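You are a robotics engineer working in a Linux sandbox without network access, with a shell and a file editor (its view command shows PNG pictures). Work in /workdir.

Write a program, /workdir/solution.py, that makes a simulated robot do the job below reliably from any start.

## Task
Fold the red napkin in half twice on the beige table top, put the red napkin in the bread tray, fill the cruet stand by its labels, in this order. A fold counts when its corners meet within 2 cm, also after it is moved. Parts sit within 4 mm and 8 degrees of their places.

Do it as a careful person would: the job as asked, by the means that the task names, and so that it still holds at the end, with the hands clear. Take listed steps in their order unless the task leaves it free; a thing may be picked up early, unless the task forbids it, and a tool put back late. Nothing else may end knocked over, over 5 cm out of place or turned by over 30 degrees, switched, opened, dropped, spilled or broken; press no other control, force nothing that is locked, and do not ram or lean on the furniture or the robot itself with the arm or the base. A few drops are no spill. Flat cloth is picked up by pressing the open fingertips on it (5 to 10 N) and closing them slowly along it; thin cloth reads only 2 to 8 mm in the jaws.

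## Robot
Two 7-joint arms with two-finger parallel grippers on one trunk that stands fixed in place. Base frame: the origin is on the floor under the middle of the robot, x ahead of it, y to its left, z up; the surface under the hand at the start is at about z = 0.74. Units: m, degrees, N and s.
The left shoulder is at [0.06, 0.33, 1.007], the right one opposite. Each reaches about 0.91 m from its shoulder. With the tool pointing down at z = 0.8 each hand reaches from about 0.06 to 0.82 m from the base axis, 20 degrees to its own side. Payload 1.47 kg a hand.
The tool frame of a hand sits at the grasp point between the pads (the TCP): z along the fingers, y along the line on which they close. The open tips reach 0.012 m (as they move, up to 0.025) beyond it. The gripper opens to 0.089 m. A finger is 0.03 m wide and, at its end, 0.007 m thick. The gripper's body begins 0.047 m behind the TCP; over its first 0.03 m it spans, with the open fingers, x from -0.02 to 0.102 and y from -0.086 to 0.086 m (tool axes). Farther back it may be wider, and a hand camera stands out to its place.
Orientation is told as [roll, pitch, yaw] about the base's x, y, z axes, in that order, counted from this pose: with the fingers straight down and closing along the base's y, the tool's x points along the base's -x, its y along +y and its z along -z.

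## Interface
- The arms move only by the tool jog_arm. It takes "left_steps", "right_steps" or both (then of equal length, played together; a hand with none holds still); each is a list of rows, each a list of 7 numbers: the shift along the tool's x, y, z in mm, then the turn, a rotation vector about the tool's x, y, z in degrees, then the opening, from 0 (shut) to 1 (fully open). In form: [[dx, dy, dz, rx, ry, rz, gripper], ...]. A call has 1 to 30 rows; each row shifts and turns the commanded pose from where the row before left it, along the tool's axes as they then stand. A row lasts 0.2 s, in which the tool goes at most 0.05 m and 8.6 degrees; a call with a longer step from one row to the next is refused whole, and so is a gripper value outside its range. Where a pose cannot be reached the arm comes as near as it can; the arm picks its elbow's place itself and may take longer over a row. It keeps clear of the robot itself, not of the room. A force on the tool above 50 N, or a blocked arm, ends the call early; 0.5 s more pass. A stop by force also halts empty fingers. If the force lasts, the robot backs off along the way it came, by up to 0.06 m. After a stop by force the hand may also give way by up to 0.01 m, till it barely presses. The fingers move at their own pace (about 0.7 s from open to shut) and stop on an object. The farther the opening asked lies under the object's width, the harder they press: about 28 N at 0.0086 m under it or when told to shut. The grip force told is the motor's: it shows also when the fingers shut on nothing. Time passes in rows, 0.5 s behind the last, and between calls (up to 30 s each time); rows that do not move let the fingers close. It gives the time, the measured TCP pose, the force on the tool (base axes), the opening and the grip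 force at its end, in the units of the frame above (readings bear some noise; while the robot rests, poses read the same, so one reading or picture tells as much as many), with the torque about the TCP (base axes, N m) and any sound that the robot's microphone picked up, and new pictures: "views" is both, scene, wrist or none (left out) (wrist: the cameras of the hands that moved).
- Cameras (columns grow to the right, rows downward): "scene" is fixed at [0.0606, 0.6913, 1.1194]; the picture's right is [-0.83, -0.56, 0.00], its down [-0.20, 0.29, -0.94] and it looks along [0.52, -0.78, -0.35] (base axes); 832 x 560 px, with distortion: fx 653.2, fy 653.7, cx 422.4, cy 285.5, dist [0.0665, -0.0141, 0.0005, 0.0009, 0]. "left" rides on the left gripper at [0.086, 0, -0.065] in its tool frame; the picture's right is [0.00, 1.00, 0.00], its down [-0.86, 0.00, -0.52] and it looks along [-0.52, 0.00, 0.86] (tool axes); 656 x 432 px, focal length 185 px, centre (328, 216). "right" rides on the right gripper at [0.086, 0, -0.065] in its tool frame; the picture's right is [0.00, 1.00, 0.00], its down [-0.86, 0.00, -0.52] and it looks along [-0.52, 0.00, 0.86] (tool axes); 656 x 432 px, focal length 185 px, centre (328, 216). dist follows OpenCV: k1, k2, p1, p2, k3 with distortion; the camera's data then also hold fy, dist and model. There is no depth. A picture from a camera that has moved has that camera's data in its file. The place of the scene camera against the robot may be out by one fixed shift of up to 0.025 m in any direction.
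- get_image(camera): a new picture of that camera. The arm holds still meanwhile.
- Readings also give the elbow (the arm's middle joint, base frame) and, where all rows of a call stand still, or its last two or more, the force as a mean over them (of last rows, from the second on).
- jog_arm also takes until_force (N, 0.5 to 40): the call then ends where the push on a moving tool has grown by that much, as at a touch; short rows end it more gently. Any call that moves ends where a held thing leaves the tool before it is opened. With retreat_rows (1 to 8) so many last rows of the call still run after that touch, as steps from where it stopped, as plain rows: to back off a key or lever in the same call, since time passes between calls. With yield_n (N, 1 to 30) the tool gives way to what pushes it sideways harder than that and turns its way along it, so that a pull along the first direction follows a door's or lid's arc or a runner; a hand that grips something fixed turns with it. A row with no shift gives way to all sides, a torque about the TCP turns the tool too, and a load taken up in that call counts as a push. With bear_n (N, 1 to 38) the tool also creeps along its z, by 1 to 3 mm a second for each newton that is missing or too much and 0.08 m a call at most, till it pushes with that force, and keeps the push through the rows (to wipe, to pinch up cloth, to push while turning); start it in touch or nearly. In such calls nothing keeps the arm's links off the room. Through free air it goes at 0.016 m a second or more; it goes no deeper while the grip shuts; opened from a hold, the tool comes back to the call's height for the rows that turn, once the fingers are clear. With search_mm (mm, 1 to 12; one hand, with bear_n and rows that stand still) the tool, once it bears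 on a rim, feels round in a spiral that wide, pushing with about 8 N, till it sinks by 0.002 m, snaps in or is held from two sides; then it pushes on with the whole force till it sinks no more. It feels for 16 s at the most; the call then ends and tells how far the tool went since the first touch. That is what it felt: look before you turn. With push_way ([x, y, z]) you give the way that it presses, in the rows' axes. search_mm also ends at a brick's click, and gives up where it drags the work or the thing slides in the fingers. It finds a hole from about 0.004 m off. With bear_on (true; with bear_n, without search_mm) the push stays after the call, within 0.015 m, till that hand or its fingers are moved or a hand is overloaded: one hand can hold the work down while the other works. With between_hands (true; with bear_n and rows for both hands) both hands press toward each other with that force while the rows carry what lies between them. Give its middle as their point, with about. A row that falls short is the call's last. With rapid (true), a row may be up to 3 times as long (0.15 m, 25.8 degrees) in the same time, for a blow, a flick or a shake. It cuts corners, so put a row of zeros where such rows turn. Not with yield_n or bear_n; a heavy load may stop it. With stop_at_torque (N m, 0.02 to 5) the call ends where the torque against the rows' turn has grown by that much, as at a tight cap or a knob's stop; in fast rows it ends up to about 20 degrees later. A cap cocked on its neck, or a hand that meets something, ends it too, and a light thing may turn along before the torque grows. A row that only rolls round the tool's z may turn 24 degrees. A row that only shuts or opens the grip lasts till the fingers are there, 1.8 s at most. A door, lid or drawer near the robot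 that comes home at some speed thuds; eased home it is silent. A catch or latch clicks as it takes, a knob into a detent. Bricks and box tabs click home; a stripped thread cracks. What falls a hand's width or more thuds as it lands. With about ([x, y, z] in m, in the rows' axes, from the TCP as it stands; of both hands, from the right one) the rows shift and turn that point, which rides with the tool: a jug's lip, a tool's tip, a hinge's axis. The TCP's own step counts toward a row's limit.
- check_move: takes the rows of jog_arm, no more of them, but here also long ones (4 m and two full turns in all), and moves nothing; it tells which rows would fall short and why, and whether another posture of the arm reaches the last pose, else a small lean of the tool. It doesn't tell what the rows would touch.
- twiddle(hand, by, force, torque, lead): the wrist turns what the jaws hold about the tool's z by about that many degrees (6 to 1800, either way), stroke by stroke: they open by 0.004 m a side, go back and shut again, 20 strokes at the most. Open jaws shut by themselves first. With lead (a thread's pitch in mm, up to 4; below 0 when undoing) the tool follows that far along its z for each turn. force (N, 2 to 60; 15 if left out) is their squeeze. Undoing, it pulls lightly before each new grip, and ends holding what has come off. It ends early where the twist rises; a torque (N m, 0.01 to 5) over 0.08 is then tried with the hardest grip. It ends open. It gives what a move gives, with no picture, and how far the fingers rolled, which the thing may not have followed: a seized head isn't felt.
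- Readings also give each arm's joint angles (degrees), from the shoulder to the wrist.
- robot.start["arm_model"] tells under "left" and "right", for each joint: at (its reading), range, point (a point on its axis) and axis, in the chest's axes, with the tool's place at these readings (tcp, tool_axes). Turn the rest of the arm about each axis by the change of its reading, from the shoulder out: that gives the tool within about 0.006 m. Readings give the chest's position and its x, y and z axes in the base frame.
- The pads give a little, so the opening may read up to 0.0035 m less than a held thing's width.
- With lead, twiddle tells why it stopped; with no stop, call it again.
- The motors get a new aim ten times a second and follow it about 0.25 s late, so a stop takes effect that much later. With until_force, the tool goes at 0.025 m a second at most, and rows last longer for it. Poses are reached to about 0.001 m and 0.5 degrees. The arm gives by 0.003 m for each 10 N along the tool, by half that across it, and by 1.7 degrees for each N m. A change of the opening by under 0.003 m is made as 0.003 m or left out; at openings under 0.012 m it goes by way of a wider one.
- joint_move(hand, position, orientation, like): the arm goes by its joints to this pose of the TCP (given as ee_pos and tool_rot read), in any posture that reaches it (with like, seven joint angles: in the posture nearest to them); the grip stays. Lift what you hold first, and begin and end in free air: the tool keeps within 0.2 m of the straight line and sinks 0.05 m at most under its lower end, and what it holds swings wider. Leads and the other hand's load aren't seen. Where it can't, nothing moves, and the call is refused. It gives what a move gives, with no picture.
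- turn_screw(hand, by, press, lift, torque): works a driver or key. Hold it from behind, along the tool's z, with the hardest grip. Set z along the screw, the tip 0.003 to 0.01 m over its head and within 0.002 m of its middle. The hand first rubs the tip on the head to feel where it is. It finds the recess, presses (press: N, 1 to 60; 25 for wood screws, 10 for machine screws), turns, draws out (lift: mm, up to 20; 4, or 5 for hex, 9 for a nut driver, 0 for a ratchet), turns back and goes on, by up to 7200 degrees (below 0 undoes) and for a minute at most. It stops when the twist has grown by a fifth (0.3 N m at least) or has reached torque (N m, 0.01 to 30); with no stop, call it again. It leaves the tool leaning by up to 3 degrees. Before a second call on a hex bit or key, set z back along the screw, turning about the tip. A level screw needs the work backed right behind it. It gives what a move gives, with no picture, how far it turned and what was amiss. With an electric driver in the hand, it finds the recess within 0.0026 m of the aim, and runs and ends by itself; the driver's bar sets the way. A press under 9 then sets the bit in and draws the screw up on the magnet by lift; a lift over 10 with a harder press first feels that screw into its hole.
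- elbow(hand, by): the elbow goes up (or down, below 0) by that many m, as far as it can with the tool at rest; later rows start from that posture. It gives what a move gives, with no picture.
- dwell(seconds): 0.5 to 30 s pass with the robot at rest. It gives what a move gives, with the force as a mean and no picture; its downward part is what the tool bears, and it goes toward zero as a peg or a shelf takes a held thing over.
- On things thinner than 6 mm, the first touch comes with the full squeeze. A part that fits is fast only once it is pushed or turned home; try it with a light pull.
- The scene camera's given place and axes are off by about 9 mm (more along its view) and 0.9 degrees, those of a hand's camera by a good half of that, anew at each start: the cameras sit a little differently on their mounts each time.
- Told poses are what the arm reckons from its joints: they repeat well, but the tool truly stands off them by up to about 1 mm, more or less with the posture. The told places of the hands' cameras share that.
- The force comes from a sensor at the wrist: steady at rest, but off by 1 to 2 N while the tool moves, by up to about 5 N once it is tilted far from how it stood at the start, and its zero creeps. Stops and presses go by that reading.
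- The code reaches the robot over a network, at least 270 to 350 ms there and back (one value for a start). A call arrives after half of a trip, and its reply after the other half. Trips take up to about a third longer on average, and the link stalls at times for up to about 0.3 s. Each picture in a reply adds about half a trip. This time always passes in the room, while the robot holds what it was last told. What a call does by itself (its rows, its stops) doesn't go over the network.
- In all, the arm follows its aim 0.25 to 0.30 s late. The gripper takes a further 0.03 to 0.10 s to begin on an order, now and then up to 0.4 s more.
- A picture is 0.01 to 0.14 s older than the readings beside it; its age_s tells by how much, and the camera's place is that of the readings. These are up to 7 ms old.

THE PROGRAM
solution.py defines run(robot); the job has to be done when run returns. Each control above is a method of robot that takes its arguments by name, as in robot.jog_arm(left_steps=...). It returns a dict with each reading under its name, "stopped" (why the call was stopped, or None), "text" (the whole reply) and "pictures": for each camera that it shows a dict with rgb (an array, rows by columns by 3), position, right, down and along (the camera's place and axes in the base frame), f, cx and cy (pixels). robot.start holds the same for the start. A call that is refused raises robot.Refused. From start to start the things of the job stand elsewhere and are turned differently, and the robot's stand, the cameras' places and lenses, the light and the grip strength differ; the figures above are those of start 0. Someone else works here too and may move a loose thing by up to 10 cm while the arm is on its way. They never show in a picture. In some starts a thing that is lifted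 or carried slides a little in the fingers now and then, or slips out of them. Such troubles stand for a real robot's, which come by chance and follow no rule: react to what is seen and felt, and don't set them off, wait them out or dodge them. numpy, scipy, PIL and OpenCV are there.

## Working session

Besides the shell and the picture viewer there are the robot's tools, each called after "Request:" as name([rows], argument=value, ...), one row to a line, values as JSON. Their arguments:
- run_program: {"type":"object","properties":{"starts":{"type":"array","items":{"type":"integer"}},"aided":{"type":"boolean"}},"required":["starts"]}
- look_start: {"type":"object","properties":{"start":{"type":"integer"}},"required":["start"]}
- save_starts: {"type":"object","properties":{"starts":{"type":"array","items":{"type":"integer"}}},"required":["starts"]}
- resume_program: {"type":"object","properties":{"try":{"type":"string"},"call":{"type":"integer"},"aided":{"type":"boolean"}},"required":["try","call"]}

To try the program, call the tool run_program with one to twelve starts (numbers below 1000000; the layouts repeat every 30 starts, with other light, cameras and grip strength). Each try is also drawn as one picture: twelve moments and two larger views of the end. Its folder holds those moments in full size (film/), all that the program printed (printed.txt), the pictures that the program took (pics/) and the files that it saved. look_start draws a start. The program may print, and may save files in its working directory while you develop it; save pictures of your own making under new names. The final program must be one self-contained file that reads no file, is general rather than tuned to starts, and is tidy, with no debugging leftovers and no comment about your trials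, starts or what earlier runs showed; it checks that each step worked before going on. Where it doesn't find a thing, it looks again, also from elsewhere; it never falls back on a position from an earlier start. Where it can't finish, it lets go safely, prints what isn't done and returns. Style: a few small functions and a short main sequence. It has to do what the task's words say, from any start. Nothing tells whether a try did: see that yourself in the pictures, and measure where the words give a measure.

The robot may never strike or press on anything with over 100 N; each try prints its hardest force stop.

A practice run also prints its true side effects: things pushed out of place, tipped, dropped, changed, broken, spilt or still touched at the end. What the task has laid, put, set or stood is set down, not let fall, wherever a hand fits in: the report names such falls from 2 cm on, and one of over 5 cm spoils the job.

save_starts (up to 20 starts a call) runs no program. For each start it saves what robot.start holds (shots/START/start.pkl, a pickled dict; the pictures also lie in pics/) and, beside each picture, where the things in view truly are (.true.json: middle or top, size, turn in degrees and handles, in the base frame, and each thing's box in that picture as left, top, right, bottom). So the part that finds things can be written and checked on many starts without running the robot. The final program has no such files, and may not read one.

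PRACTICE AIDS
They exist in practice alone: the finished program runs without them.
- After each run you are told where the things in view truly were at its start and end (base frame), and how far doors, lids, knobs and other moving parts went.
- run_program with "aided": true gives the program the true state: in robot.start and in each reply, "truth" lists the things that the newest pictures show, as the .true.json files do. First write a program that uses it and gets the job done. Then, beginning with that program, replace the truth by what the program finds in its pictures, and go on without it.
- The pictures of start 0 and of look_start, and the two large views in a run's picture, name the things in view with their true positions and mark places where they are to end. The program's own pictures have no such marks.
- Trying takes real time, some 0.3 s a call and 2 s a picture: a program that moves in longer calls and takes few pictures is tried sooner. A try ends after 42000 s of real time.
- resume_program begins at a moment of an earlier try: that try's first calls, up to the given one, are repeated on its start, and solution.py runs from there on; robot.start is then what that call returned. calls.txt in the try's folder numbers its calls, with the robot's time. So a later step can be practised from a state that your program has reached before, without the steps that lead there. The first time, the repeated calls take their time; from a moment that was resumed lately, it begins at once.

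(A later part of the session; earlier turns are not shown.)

```bash
cd /workdir; ls; wc -l src/*; cat mk.sh; cat src/a_base.py
```

```text
mk.sh
pics
runs
shots
solution.py
src
start0
w
  184 src/a_base.py
  207 src/b_rig.py
  149 src/c_find.py
  100 src/d_napkin.py
   78 src/dev.py
  268 src/e_cruets.py
  364 src/f_cloth.py
 1350 total
#!/bin/sh
cd /workdir; cat src/[a-h]_*.py src/dev.py w/$1.py > solution.py; python3 -c "import solution" && wc -l solution.py
"""Fold the napkin in half twice, lay it in the bread tray, then fill the cruet stand.

Lengths are in metres and angles in degrees, in the base frame. A hand's pose is
(x, y, z, spin, lean_x, lean_y): spin is the bearing of the camera side of the hand, and
lean is how far the fingers point towards +x and +y instead of straight down.
"""
import itertools
from collections import namedtuple

import cv2
import numpy as np
from scipy.ndimage import gaussian_filter1d, map_coordinates, maximum_filter1d, minimum_filter1d
from scipy.optimize import least_squares, linear_sum_assignment
from scipy.spatial.transform import Rotation

HANDS = ("left", "right")
TABLE_Z = 0.74
OPEN, FINGERTIP = 0.0887, 0.024
UP, DOWN = np.array([0.0, 0.0, 1.0]), np.diag([-1.0, 1.0, -1.0])


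class Failed(Exception):
    """A step could not be finished."""


# ---------------------------------------------------------------- geometry

def vec(*parts):
    return np.hstack(parts).astype(float)


def norm(v):
    return np.linalg.norm(v, axis=-1)


def unit(v):
    return v / np.maximum(norm(v), 1e-9)[..., None]


def heading(angle):
    return np.stack([np.cos(np.radians(angle)), np.sin(np.radians(angle))], -1)


def bearing(v):
    return np.degrees(np.arctan2(v[..., 1], v[..., 0]))


def left_of(v):
    return np.stack([-v[..., 1], v[..., 0]], -1)


def wrap(angle, middle=0, period=360):
    return (angle - middle + period / 2) % period + middle - period / 2


def grid(*ranges):
    return np.stack(np.meshgrid(*ranges, indexing="ij"), -1).reshape(-1, len(ranges))


def at_height(places, z):
    return np.concatenate([places[..., :2], np.full(places.shape[:-1] + (1,), z)], -1)


def turned(rotvec):
    return Rotation.from_rotvec(np.reshape(rotvec, (-1, 3)), degrees=True).as_matrix().reshape(np.shape(rotvec) + (3,))


def tool_axes(pose):
    """The tool's x, y and z as columns, for one pose or many."""
    spin, lean_x, lean_y = np.moveaxis(pose[..., 3:6], -1, 0)
    return (turned(np.stack([lean_y, -lean_x, 0 * spin], -1))
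            @ turned(np.stack([0 * spin, 0 * spin, spin + 180], -1)) @ DOWN)


def box(centre, half, rotvec=(0, 0, 0), rounding=0.0):
    return vec(centre), vec(half), turned(rotvec), rounding


def distance_to(points, boxes):
    """Signed distance from each point to the nearest box."""
    nearest = np.full(points.shape[:-1], 1.0)
    for centre, half, axes, rounding in boxes:
        out = np.abs((points - centre) @ axes) - half
        nearest = np.minimum(nearest, norm(np.maximum(out, 0)) + np.minimum(out.max(-1), 0) - rounding)
    return nearest


def room_for(centres, radii, boxes):
    """Least distance from a set of balls to the boxes."""
    return (distance_to(centres, boxes) - radii).min(-1)


# ---------------------------------------------------------------- kinematics

FOLDED = vec(30, -45, 0, 90, 0, 135, 90)


class Arm:
    """Kinematics and bulk of one arm; every method works on many postures at once."""

    def __init__(self, start, hand):
        model, chest = start["arm_model"][hand], vec(start["chest position"])
        self.sign = 1 if hand == "left" else -1
        self.points, self.axes = np.array(model["point"]) + chest, unit(np.array(model["axis"]))
        self.tcp, self.tool = model["tcp"] + chest, np.array(model["tool_axes"]).T
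        self.zero, self.limits = vec(model["at"]), np.array(model["range"]) + [6, -6]
        self.shoulder = self.points[0]

    def forward(self, joints):
        """TCP, tool axes, and the point and axis of each joint."""
        rot, shift = np.tile(np.eye(3), (len(joints), 1, 1)), np.zeros((len(joints), 3))
        points, axes = [], []
        for point, axis, angle in zip(self.points, self.axes, (joints - self.zero).T):
            points.append(rot @ point + shift)
            axes.append(rot @ axis)
            rot = rot @ turned(np.outer(angle, axis))
            shift = points[-1] - rot @ point
        return rot @ self.tcp + shift, rot @ self.tool, np.stack(points, 1), np.stack(axes, 1)

    def inverse(self, poses, swing):
        """Joint angles with the third one held at swing, and whether they reach the poses."""
        outward, goal = bearing(poses[:, :2] - self.shoulder[:2]), tool_axes(poses)
        joints = np.tile(vec(0, 15, 0, 95, 0, 60, 0), (len(poses), 1))
        joints[:, 2] = swing
        joints[:, 0] = -self.sign * outward - 0.7 * joints[:, 2]
        joints[:, 6] = self.sign * (poses[:, 3] - outward)
        for _ in range(25):
            tcp, tool, points, axes = self.forward(joints)
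            error = np.c_[poses[:, :3] - tcp, 0.3 * Rotation.from_matrix(goal @ tool.mT).as_rotvec()]
            slopes = np.concatenate([np.cross(axes, tcp[:, None] - points), 0.3 * axes], 2)
            slopes[:, 2] = 0
            step = np.degrees(slopes @ np.linalg.solve(slopes.mT @ slopes + 2e-4 * np.eye(6), error[..., None]))[..., 0]
            joints = np.clip(joints + step / np.maximum(1, norm(step) / 30)[:, None], *self.limits.T)
        return joints, (norm(error) < 0.001) & (joints[:, 3] > 30) & (joints[:, 5] > 8)

    def in_reach(self, pose):
        """The pose with the least further lean about the fingertips that the arm needs; low down, both tips stay level."""
        angles, radial = vec(0, 8, -8, 15, -15, 22, -22, 30, -30, 38, -38, 45, -45), unit(pose[:2] - self.shoulder[:2])
        leans = np.concatenate([np.outer(angles[:7 if pose[2] < 0.79 else 0], heading(pose[3])), np.outer(angles, radial)])
        poses = pose + np.c_[np.zeros((len(leans), 4)), leans]
        poses[:, :3] -= FINGERTIP * (tool_axes(poses)[..., 2] + UP)
        return poses[self.inverse(poses, 0)[1].argmax()]

    def balls(self, joints, opening=OPEN):
        """Centres and radii of balls that cover the arm, with a margin, and its hand."""
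        tcp, tool, points, axes = self.forward(joints)
        elbow, wrist = points[:, 3], points[:, 5]
        knee = wrist - axes[:, 4] * ((wrist - elbow) * axes[:, 4]).sum(1, keepdims=True)
        spine = np.stack([elbow, knee, 0.7 * knee + 0.3 * wrist, 0.4 * knee + 0.6 * wrist, wrist], 1)
        links = np.concatenate([spine, spine - 0.08 * axes[:, [3, 3, 3, 5, 5]], points[:, 6:]], 1)
        hand, radii = hand_balls(tcp, tool, opening)
        return np.concatenate([links, hand], 1), np.r_[np.full(links.shape[1], 0.066), radii]

    def clearance(self, joints, opening, boxes):
        return room_for(*self.balls(joints, opening), boxes)

    def route(self, start, goal, boxes):
        """Postures that lead to goal: straight there, or by way of others where that gives more room."""
        stops = np.array([start, goal, np.r_[goal[:6], start[6]], np.r_[start[:6], goal[6]]]
                         + [vec(base, *FOLDED[1:]) for base in (start[0], FOLDED[0])]
                         + [vec(40, -15, 0, 120, 0, 75, roll) for roll in (start[6], goal[6])])
        legs = np.linspace(stops[:, None] + 0 * stops, stops + 0 * stops[:, None], 12)
        lack = np.maximum(0.02 - self.clearance(legs.reshape(-1, 7), OPEN, boxes), 0).reshape(legs.shape[:3])
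        cost = 1 + np.abs(legs[-1] - legs[0]).max(-1) / 90 + 10 * lack.sum(0) + 300 * np.maximum(np.diff(lack, axis=0), 0).sum(0)
        ways = [(0, *between, 1) for count in range(3) for between in itertools.permutations(range(2, len(stops)), count)]
        return stops[list(min(ways, key=lambda way: cost[way[:-1], way[1:]].sum())[1:])]


def hand_balls(tcp, tool, opening):
    """Centres and radii of balls that cover a hand with its camera."""
    finger = [(x, side * (opening / 2 + y), z, r) for x in (-0.011, 0.011) for side in (-1, 1)
              for y, z, r in ((0.004, 0.02, 0.005), (0.004, 0.005, 0.005), (0.018, -0.018, 0.011),
                              (0.025, -0.035, 0.012), (0.03, -0.052, 0.012))]
    body = [(0, y, z, 0.04) for y in (-0.022, 0.022) for z in (-0.105, -0.14)]
    balls = np.array(finger + body + [(0.086, 0, -0.07, 0.03), (0.06, 0, -0.11, 0.02)])
    return tcp[..., None, :] + balls[:, :3] @ tool.mT, balls[:, 3]


def furniture(table):
    """Keep-out zones round the table's middle: the cabinet, its handle, the mixer and the leaflet."""
    middle = vec(table, TABLE_Z)
    return [box(middle + (0.25, -0.895, 0), (0.5, 0.5, 2)), box(middle + (-0.28, -0.92, 0), (0.04, 0.5, 0.52)),
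            box(middle + (-0.1, 0.75, 0), (0.25, 0.3, 0.2)),
            box(middle + (0.235, 0.035, 0.124), (0.17, 0.285, 0.01), (0, -54, 0))]
```

```bash
cd /workdir; cat src/b_rig.py src/c_find.py
```

```text
# ---------------------------------------------------------------- cameras

class View:
    """One picture of a hand's camera, put right by how the camera sits on its mount (mm and degrees, picture axes)."""

    def __init__(self, picture, mount=np.zeros(6)):
        axes = np.c_[picture["right"], picture["down"], picture["along"]]
        self.position, self.axes = picture["position"] + axes @ mount[:3] / 1000, axes @ turned(mount[3:])
        self.focal, self.middle = picture["f"], vec(picture["cx"], picture["cy"]) - 0.5
        self.rgb = picture["rgb"].astype(np.float32)
        self.clear = np.ones(self.rgb.shape[:2], np.float32)
        self.tones = cv2.GaussianBlur(np.log(self.rgb + 20), (0, 0), 0.6)
        self.warmth = self.tones[..., 0] - self.tones[..., 2]
        down, right = np.gradient(self.tones, axis=(0, 1))
        self.slopes = np.stack([(right * right).sum(2), (right * down).sum(2), (down * down).sum(2)], -1)

    def hide_fingers(self, tcp, tool, width):
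        """Mark the pixels that the fingers, and anything between them, may cover."""
        tip, half = 0.012 if width > 0.085 else 0.026, width / 2
        finger = np.array([(0.017, 0, 0), (0.017, 0.011, 0), (0.017, 0.014, -0.025), (0.02, 0.04, -0.036),
                           (0.02, 0.05, -0.055), (-0.017, 0, -0.055), (-0.017, -0.001, 0)]) + (0, half, tip)
        shapes = [self.project(tcp + finger * (1, side, 1) @ tool.T).astype(np.int32) for side in (-1, 1)]
        for shape in shapes if width > 0.045 else [np.concatenate(shapes)]:
            cv2.fillConvexPoly(self.clear, cv2.convexHull(shape), 0)
        self.clear[shapes[0][4, 1]:] = 0
        return self

    def balance(self, table):
        """Measure colours against the table top's, as (brightness, red less green, green less blue)."""
        points = at_height(table + grid(np.arange(-0.35, 0.12, 0.01), np.arange(-0.35, 0.35, 0.01)), TABLE_Z)
        colours = self.tones @ np.float32([[1 / 3, 1, 0], [1 / 3, -1, 1], [1 / 3, 0, -1]])
        self.colours = colours - np.median(self.sample(colours, points)[self.sees(points)], 0)
        return self

    def project(self, points):
        rays = (points - self.position) @ self.axes
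        return self.middle + self.focal * rays[..., :2] / np.maximum(rays[..., 2:], 1e-3)

    def sample(self, image, points):
        """An image derived from the picture, read at these points; 0 outside it."""
        pixels = self.project(points).astype(np.float32).reshape(-1, 1, 2)
        parts = [cv2.remap(image, pixels[i:i + 30000], None, cv2.INTER_LINEAR) for i in range(0, len(pixels), 30000)]
        return np.concatenate(parts).reshape(points.shape[:-1] + image.shape[2:])

    def sees(self, points):
        return self.sample(self.clear, points) > 0.99


# Stretches of an open finger's outline as its camera sees it (tool axes, mm).
FINGER_OUTLINE = np.array([[(15, 50.2, 10.1), (15, 48, 10.1)], [(10, 44.5, 10), (-10, 44.5, 10)],
                           [(-15, 44.9, 7), (-15, 44.9, -16)], [(15, 53.1, -18), (15, 52.7, -6)],
                           [(15, 52.1, 2), (15, 52, 9)]]) / 1000


def calibrate(pictures, tcp, tool):
    """How the camera sits on its mount, from where its open fingers show in the pictures."""
    view = View(pictures[-1])
    bright = np.max([p["rgb"].mean(2) for p in pictures], 0)
    lines = tcp + np.stack([FINGER_OUTLINE, FINGER_OUTLINE[:, ::-1] * (1, -1, 1)]).reshape(-1, 2, 3) @ tool.T
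    points = (np.linspace(lines[:, 0], lines[:, 1], 5, axis=1).reshape(-1, 3) - view.position) @ view.axes
    outward = left_of(unit(view.project(lines[:, 1]) - view.project(lines[:, 0]))).repeat(5, 0)

    def pixels(mount):
        rays = (points - mount[..., None, :3] / 1000) @ turned(mount[..., 3:])
        return view.middle + view.focal * rays[..., :2] / rays[..., 2:]

    def shade(where):
        return np.log(map_coordinates(bright, [where[..., 1], where[..., 0]], order=1) + 10)

    mounts, steps = grid(*[np.arange(-21, 22, 1.5)] * 3, *[[0]] * 3), np.linspace(-3.5, 3.5, 29)
    mount = mounts[(shade(pixels(mounts) + 1.5 * outward) - shade(pixels(mounts) - 1.5 * outward)).sum(1).argmax()]
    for _ in range(5):
        rise = np.maximum(np.diff(shade(pixels(mount)[:, None] + steps[:, None] * outward[:, None])), 0) ** 2 + 1e-9
        edge = pixels(mount) + outward * (rise @ (steps[1:] + steps[:-1]) / 2 / rise.sum(1))[:, None]
        mount = least_squares(lambda guess: np.r_[((pixels(guess) - edge) * outward).sum(1), (4, 2, 1.5) * guess[3:]],
                              mount, loss="soft_l1", f_scale=0.5).x
    return mount


# ---------------------------------------------------------------- motion

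class Rig:
    """The robot, its latest readings, and what is known about its cameras and the table's place."""

    def __init__(self, robot):
        self.robot, self.reading = robot, robot.start
        self.arms = {hand: Arm(robot.start, hand) for hand in HANDS}
        self.opening = dict.fromkeys(HANDS, OPEN)
        self.mounts, self.table = dict.fromkeys(HANDS, np.zeros(6)), None

    def call(self, control, **arguments):
        self.reading = getattr(self.robot, control)(**arguments)
        return self.reading["stopped"]

    def joints(self, hand):
        return vec(self.reading[hand + "_joint angles"])

    def width(self, hand):
        return self.reading[hand + "_grip_width"]

    def tool(self, hand):
        return Rotation.from_euler("xyz", self.reading[hand + "_tool_rot"], degrees=True).as_matrix() @ DOWN

    def pose(self, hand):
        tcp, tool = vec(self.reading[hand + "_ee_pos"]), self.tool(hand)
        lean = np.degrees(np.arccos(min(1, -tool[2, 2]))) * unit(tool[:2, 2])
        spin = bearing(turned([-lean[1], lean[0], 0]) @ tool[:, 0])
        arm = self.arms[hand]
        return vec(tcp, wrap(spin, bearing(tcp - arm.shoulder) + arm.sign * self.joints(hand)[6]), lean)

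    def picture(self, hand):
        return self.robot.get_image(camera=hand)["pictures"][hand]

    def look(self, hand):
        view = View(self.picture(hand), self.mounts[hand])
        return view.hide_fingers(self.pose(hand)[:3], self.tool(hand), self.width(hand))

    def move(self, ways, step=0.04, **options):
        """Take each hand along straight lines through its waypoints; returns why it stopped early, if it did.

        A waypoint may give: to (the pose or its first part), by (a shift), z, spin, lean, opening, rows.
        """
        ways = {hand: way if isinstance(way, list) else [way] for hand, way in ways.items()}
        paths = {hand: [vec(self.pose(hand), self.opening[hand])] for hand in ways}
        for points in itertools.zip_longest(*ways.values(), fillvalue={}):
            goals = [waypoint(path[-1], point) for path, point in zip(paths.values(), points)]
            spans = [goal - path[-1] for path, goal in zip(paths.values(), goals)]
            count = max([p.get("rows", 1) for p in points] + [norm(s[:3]) / step for s in spans]
                        + [(abs(s[3]) + norm(s[4:6])) / 8 for s in spans])
            for path, goal in zip(paths.values(), goals):
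                path.extend(np.linspace(path[-1], goal, int(np.ceil(count)) + 1)[1:])
        rows = {hand: as_rows(np.array(path)) for hand, path in paths.items()}
        for first in range(0, len(next(iter(rows.values()))), 30):
            part = {hand: rows[hand][first:first + 30] for hand in rows}
            stopped = self.call("jog_arm", **{hand + "_steps": part[hand] for hand in part}, **options)
            self.opening.update({hand: part[hand][-1][6] * OPEN for hand in part})
            if stopped:
                return stopped
            slack = 0.03 if "bear_n" in options else 0.012
            if any(norm(self.pose(hand)[:3] - paths[hand][first + len(part[hand])][:3]) > slack for hand in part):
                log('SHORT', [(h, self.pose(h), paths[h][-1]) for h in part])
                return "fell short"
        return None

    def swing(self, hand, joints, halvings=2):
        """Go straight to a posture by the joints, in shorter legs if the robot refuses."""
        tcp, tool = self.arms[hand].forward(joints[None])[:2]
        angles = Rotation.from_matrix(tool[0] @ DOWN).as_euler("xyz", degrees=True)
        try:
            return self.call("joint_move", hand=hand, position=tcp[0].tolist(), orientation=angles.tolist(),
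                             like=joints.tolist())
        except self.robot.Refused:
            if not halvings:
                return "refused"
        return self.swing(hand, (self.joints(hand) + joints) / 2, halvings - 1) or self.swing(hand, joints, halvings - 1)

    def go_to(self, hand, joints):
        """Bring a raised hand to a posture, round the furniture and the other arm."""
        other = other_hand(hand)
        centres, radii = self.arms[other].balls(self.joints(other)[None])
        boxes = [box(centre, (0, 0, 0), rounding=radius) for centre, radius in zip(centres[0], radii) if radius > 0.025]
        if self.table is not None:
            boxes += furniture(self.table) + [box(vec(self.table, TABLE_Z), (0.38, 0.36, 0.1))]
        for _ in range(3):
            if np.abs(joints - self.joints(hand)).max() < 3:
                return
            if not any(self.swing(hand, stop) for stop in self.arms[hand].route(self.joints(hand), joints, boxes)):
                return
            self.move({hand: dict(by=(0, 0.03 * np.sign(0.05 - self.pose(hand)[1]), 0.03))})
        raise Failed(f"the {hand} arm finds no way")

    def travel(self, hand, pose):
        """Go to a pose through free air, with the elbow as square as the furniture allows."""
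        arm, swings = self.arms[hand], vec(0, -20, -40)
        joints, reached = arm.inverse(np.tile(arm.in_reach(pose), (3, 1)), swings)
        room = np.minimum(arm.clearance(joints, OPEN, [] if self.table is None else furniture(self.table)), 0.03)
        self.go_to(hand, joints[np.where(reached, room + 1e-4 * swings, -1).argmax()])

    def rest(self, hand):
        """Bring a raised hand to its resting place, out of the other one's way."""
        if hand == "left":
            self.travel(hand, vec(0.28, 0.42, 1.1, 20, 0, 0))
        else:
            self.go_to(hand, FOLDED)


def other_hand(hand):
    return HANDS[hand == "left"]


def waypoint(state, point):
    """The pose and opening that a waypoint asks for, starting from state."""
    state = state.copy()
    for key, first in (("to", 0), ("z", 2), ("spin", 3), ("lean", 4), ("opening", 6)):
        if key in point:
            state[first:first + np.size(point[key])] = point[key]
    state[:3] += point.get("by", 0)
    return state


def as_rows(path):
    tools = tool_axes(path)
    shifts = (np.diff(path[:, :3], axis=0)[:, None] @ tools[:-1])[:, 0]
    turns = Rotation.from_matrix(tools[:-1].mT @ tools[1:]).as_rotvec(degrees=True)
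    return np.c_[1000 * shifts, turns, np.clip(path[1:, 6] / OPEN, 0, 1)].tolist()


# ---------------------------------------------------------------- finding rigid things

SHORT, TALL = 0.062, 0.095
CRUETS = {"salt": SHORT, "pepper": SHORT, "oil": TALL, "vinegar": TALL, "herbs": SHORT}
BODY_COLOURS = {"salt": (-0.14, -0.01, -0.03), "pepper": (-0.85, 0, -0.02), "oil": (-0.5, 0.13, 0.54),
                "vinegar": (-0.75, 0.17, 0.04), "herbs": (-0.68, -0.33, 0.24)}
LABEL_COLOURS = {"salt": (0.01, -0.05, -0.12), "pepper": (-0.4, -0.05, -0.14), "oil": (-0.38, 0.1, 0.78),
                 "vinegar": (-0.33, 0.09, -0.07), "herbs": (-0.18, -0.22, 0.02)}
RING_PITCH, RING_FLOOR, RING_TOP = 0.05, 0.005, 0.025


def edge_score(views, outline):
    """How well outlines follow edges in the views, from 0 to 1; outline(view) gives their points and tangents."""
    total, seen, most = 0, 0, 0
    for view in views:
        points, tangents = outline(view)
        u, v = np.moveaxis(unit(view.project(points + 0.002 * tangents) - view.project(points)), -1, 0)
        uu, uv, vv = np.moveaxis(view.sample(view.slopes, points), -1, 0)
        along = uu * u * u + 2 * uv * u * v + vv * v * v
        rise = np.maximum(np.sqrt(np.abs(uu + vv - along)) - np.sqrt(np.abs(along)), 0)
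        weight = view.sees(points)
        total, seen, most = total + (weight * rise / (rise + 0.08)).sum(-1), seen + weight.sum(-1), points.shape[-2]
    return total / np.maximum(seen, 0.8 * most * min(len(views), 2))


def refine(score, guess, steps):
    """Climb from a guess to the nearest top of score; returns the place and its score."""
    offsets = grid(*[(0, -1, 1, -2, 2)] * len(guess)) * steps
    for scale in (0.5, 0.25, 0.1):
        values = score(guess + scale * offsets)
        guess = guess + scale * offsets[values.argmax()]
    return guess, values.max()


def search(score, middle, reach, steps):
    """The best place within reach of middle, and its score."""
    places = middle + grid(*[np.arange(-r, r + s / 2, s) for r, s in zip(reach, steps)])
    values = np.concatenate([score(places[i:i + 3000]) for i in range(0, len(places), 3000)])
    return max((refine(score, place, steps) for place in places[np.argsort(-values)[:4]]), key=lambda hit: hit[1])


def placed(places, points, directions=False):
    """Points (or directions) of a thing's own frame, for the thing standing at each (x, y, turn)."""
    turned_points = points @ turned(np.outer(places[:, 2], UP)).mT
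    return turned_points if directions else turned_points + np.c_[places[:, :2], np.full(len(places), TABLE_Z)][:, None]


def segments(ends, count):
    """Points and tangents along straight lines."""
    ends = np.array(ends, float)
    points = np.linspace(ends[:, 0], ends[:, 1], count, axis=1)
    return points.reshape(-1, 3), unit(ends[:, 1] - ends[:, 0]).repeat(count, 0)


def circle(centre, radius, count):
    out = np.c_[heading(np.arange(count) * 360 / count), np.zeros(count)]
    return centre + radius * out, np.cross(UP, out)


def find_shape(views, parts, middle, reach, steps):
    """Where a thing with these outline parts stands, as (x, y, turn), and how well it fits there."""
    points, tangents = (np.concatenate(column) for column in zip(*parts))

    def score(places):
        outline = placed(places, points), placed(places, tangents, directions=True)
        return edge_score(views, lambda view: outline)

    return search(score, middle, reach, vec(steps))


def find_table(views):
    """The table's middle, from its near and left edges."""
    edges = segments([[(-0.378, -0.1, 0), (-0.378, 0.34, 0)], [(-0.36, 0.359, 0), (0.1, 0.359, 0)]], 25)
    return find_shape(views, [edges], vec(0.63, 0.02, 0), (0.14, 0.14, 0), (0.003, 0.003, 1))


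def find_tray(views, middle, reach):
    sides = [[turned(turn * UP) @ (0.115, y, 0.035) for y in (-0.09, 0.09)] for turn in range(0, 360, 90)]
    return find_shape(views, [segments(sides, 8)], middle, reach, (0.005, 0.005, 3))


def slots(stand, x=0.0, z=RING_FLOOR):
    """The five places along the stand, from left to right."""
    return placed(stand[None], np.array([(x, RING_PITCH * (2 - i), z) for i in range(5)]))[0]


def find_stand(views, middle, reach):
    """The stand's middle ring and its turn, from the rims of the rings and the frames of the labels."""
    parts = []
    for y in RING_PITCH * np.arange(-2, 3):
        parts.append(circle(vec(0, y, RING_TOP), 0.0185, 8))
        parts.append(segments([[(x, y - 0.014, 0.004), (x, y + 0.014, 0.004)] for x in (-0.0265, -0.0405)], 2))
        parts.append(segments([[(-0.03, y + s, 0.004), (-0.037, y + s, 0.004)] for s in (-0.022, 0.022)], 2))
    return find_shape(views, parts, middle, reach, (0.003, 0.003, 1.5))


def read_labels(views, stand):
    """Which ring belongs to each cruet, from the colours of the labels."""
    points = slots(stand, -0.0335, 0.004)[:, None] + np.outer(np.linspace(-0.017, 0.017, 9), vec(heading(stand[2] + 90), 0))
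    seen = np.concatenate([view.sees(points) for view in views], 1)
    colours = np.concatenate([view.sample(view.colours, points) for view in views], 1)
    misfit = [(likeness(colours, colour) * seen).sum(1) / np.maximum(seen.sum(1), 1) for colour in LABEL_COLOURS.values()]
    return dict(zip(LABEL_COLOURS, linear_sum_assignment(misfit, maximize=True)[1]))


def likeness(colours, colour):
    return np.exp(-0.5 * norm((colours - colour) / (vec(0.33, 0.07, 0.09) + vec(0, 0.2, 0.2) * np.abs(colour))) ** 2)


def mean_over(views, fit):
    """The weighted mean of what fit(view) gives as (values, weights); what few views show counts less."""
    values, weights = np.array([fit(view) for view in views]).swapaxes(0, 1)
    return (values * weights).sum(0) / np.maximum(weights.sum(0), min(len(views), 2))


def cap_score(views, name, feet, margin):
    """How much a grey disc stands out where the cap of a cruet with its foot at each point would be."""
    radius, ring = 0.0135 if CRUETS[name] == SHORT else 0.0085, circle(0, 1, 10)[0]
    points = feet[:, None] + (CRUETS[name] - 0.004) * UP + np.concatenate([(radius - margin) * ring, (radius + margin) * ring])
    return mean_over(views, lambda view: (view.sample(view.grey, points) @ np.repeat([0.1, -0.1], 10), view.sees(points).all(1)))


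def body_score(views, name, feet):
    """How well the colours agree with an upright cruet's; views from straight above show little of it."""
    def fit(view):
        towards = unit(view.position - feet - 0.04 * UP) * (1, 1, 0)
        points = (feet + 0.014 * unit(towards))[:, None] + np.outer(vec(0.32, 0.46, 0.6) * CRUETS[name], UP)
        return (likeness(view.sample(view.colours, points), BODY_COLOURS[name]).mean(1),
                view.sees(points).all(1) * np.clip(4 * norm(towards) - 0.5, 0, 1))

    return mean_over(views, fit)


def find_cruets(views, table, stand):
    """The feet of the cruets that stand upright on the table or in the stand."""
    feet = at_height(table + grid(np.arange(-0.37, 0.22, 0.004), np.arange(-0.35, 0.355, 0.004)), TABLE_Z)
    feet = np.concatenate([feet[norm(feet[:, None] - slots(stand)).min(1) > 0.032], slots(stand)])
    scores = {name: cap_score(views, name, feet, 0.003) * body_score(views, name, feet) for name in CRUETS}
    found = {}
    while scores:
        name = max(scores, key=lambda name: scores[name].max())
        score = scores.pop(name)
        log('  cruet', name, feet[score.argmax()], round(score.max(), 2))
        if score.max() > 0.25:
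            found[name] = feet[score.argmax()]
            scores = {other: score * (norm(feet - found[name]) > 0.028) for other, score in scores.items()}
    return found
```

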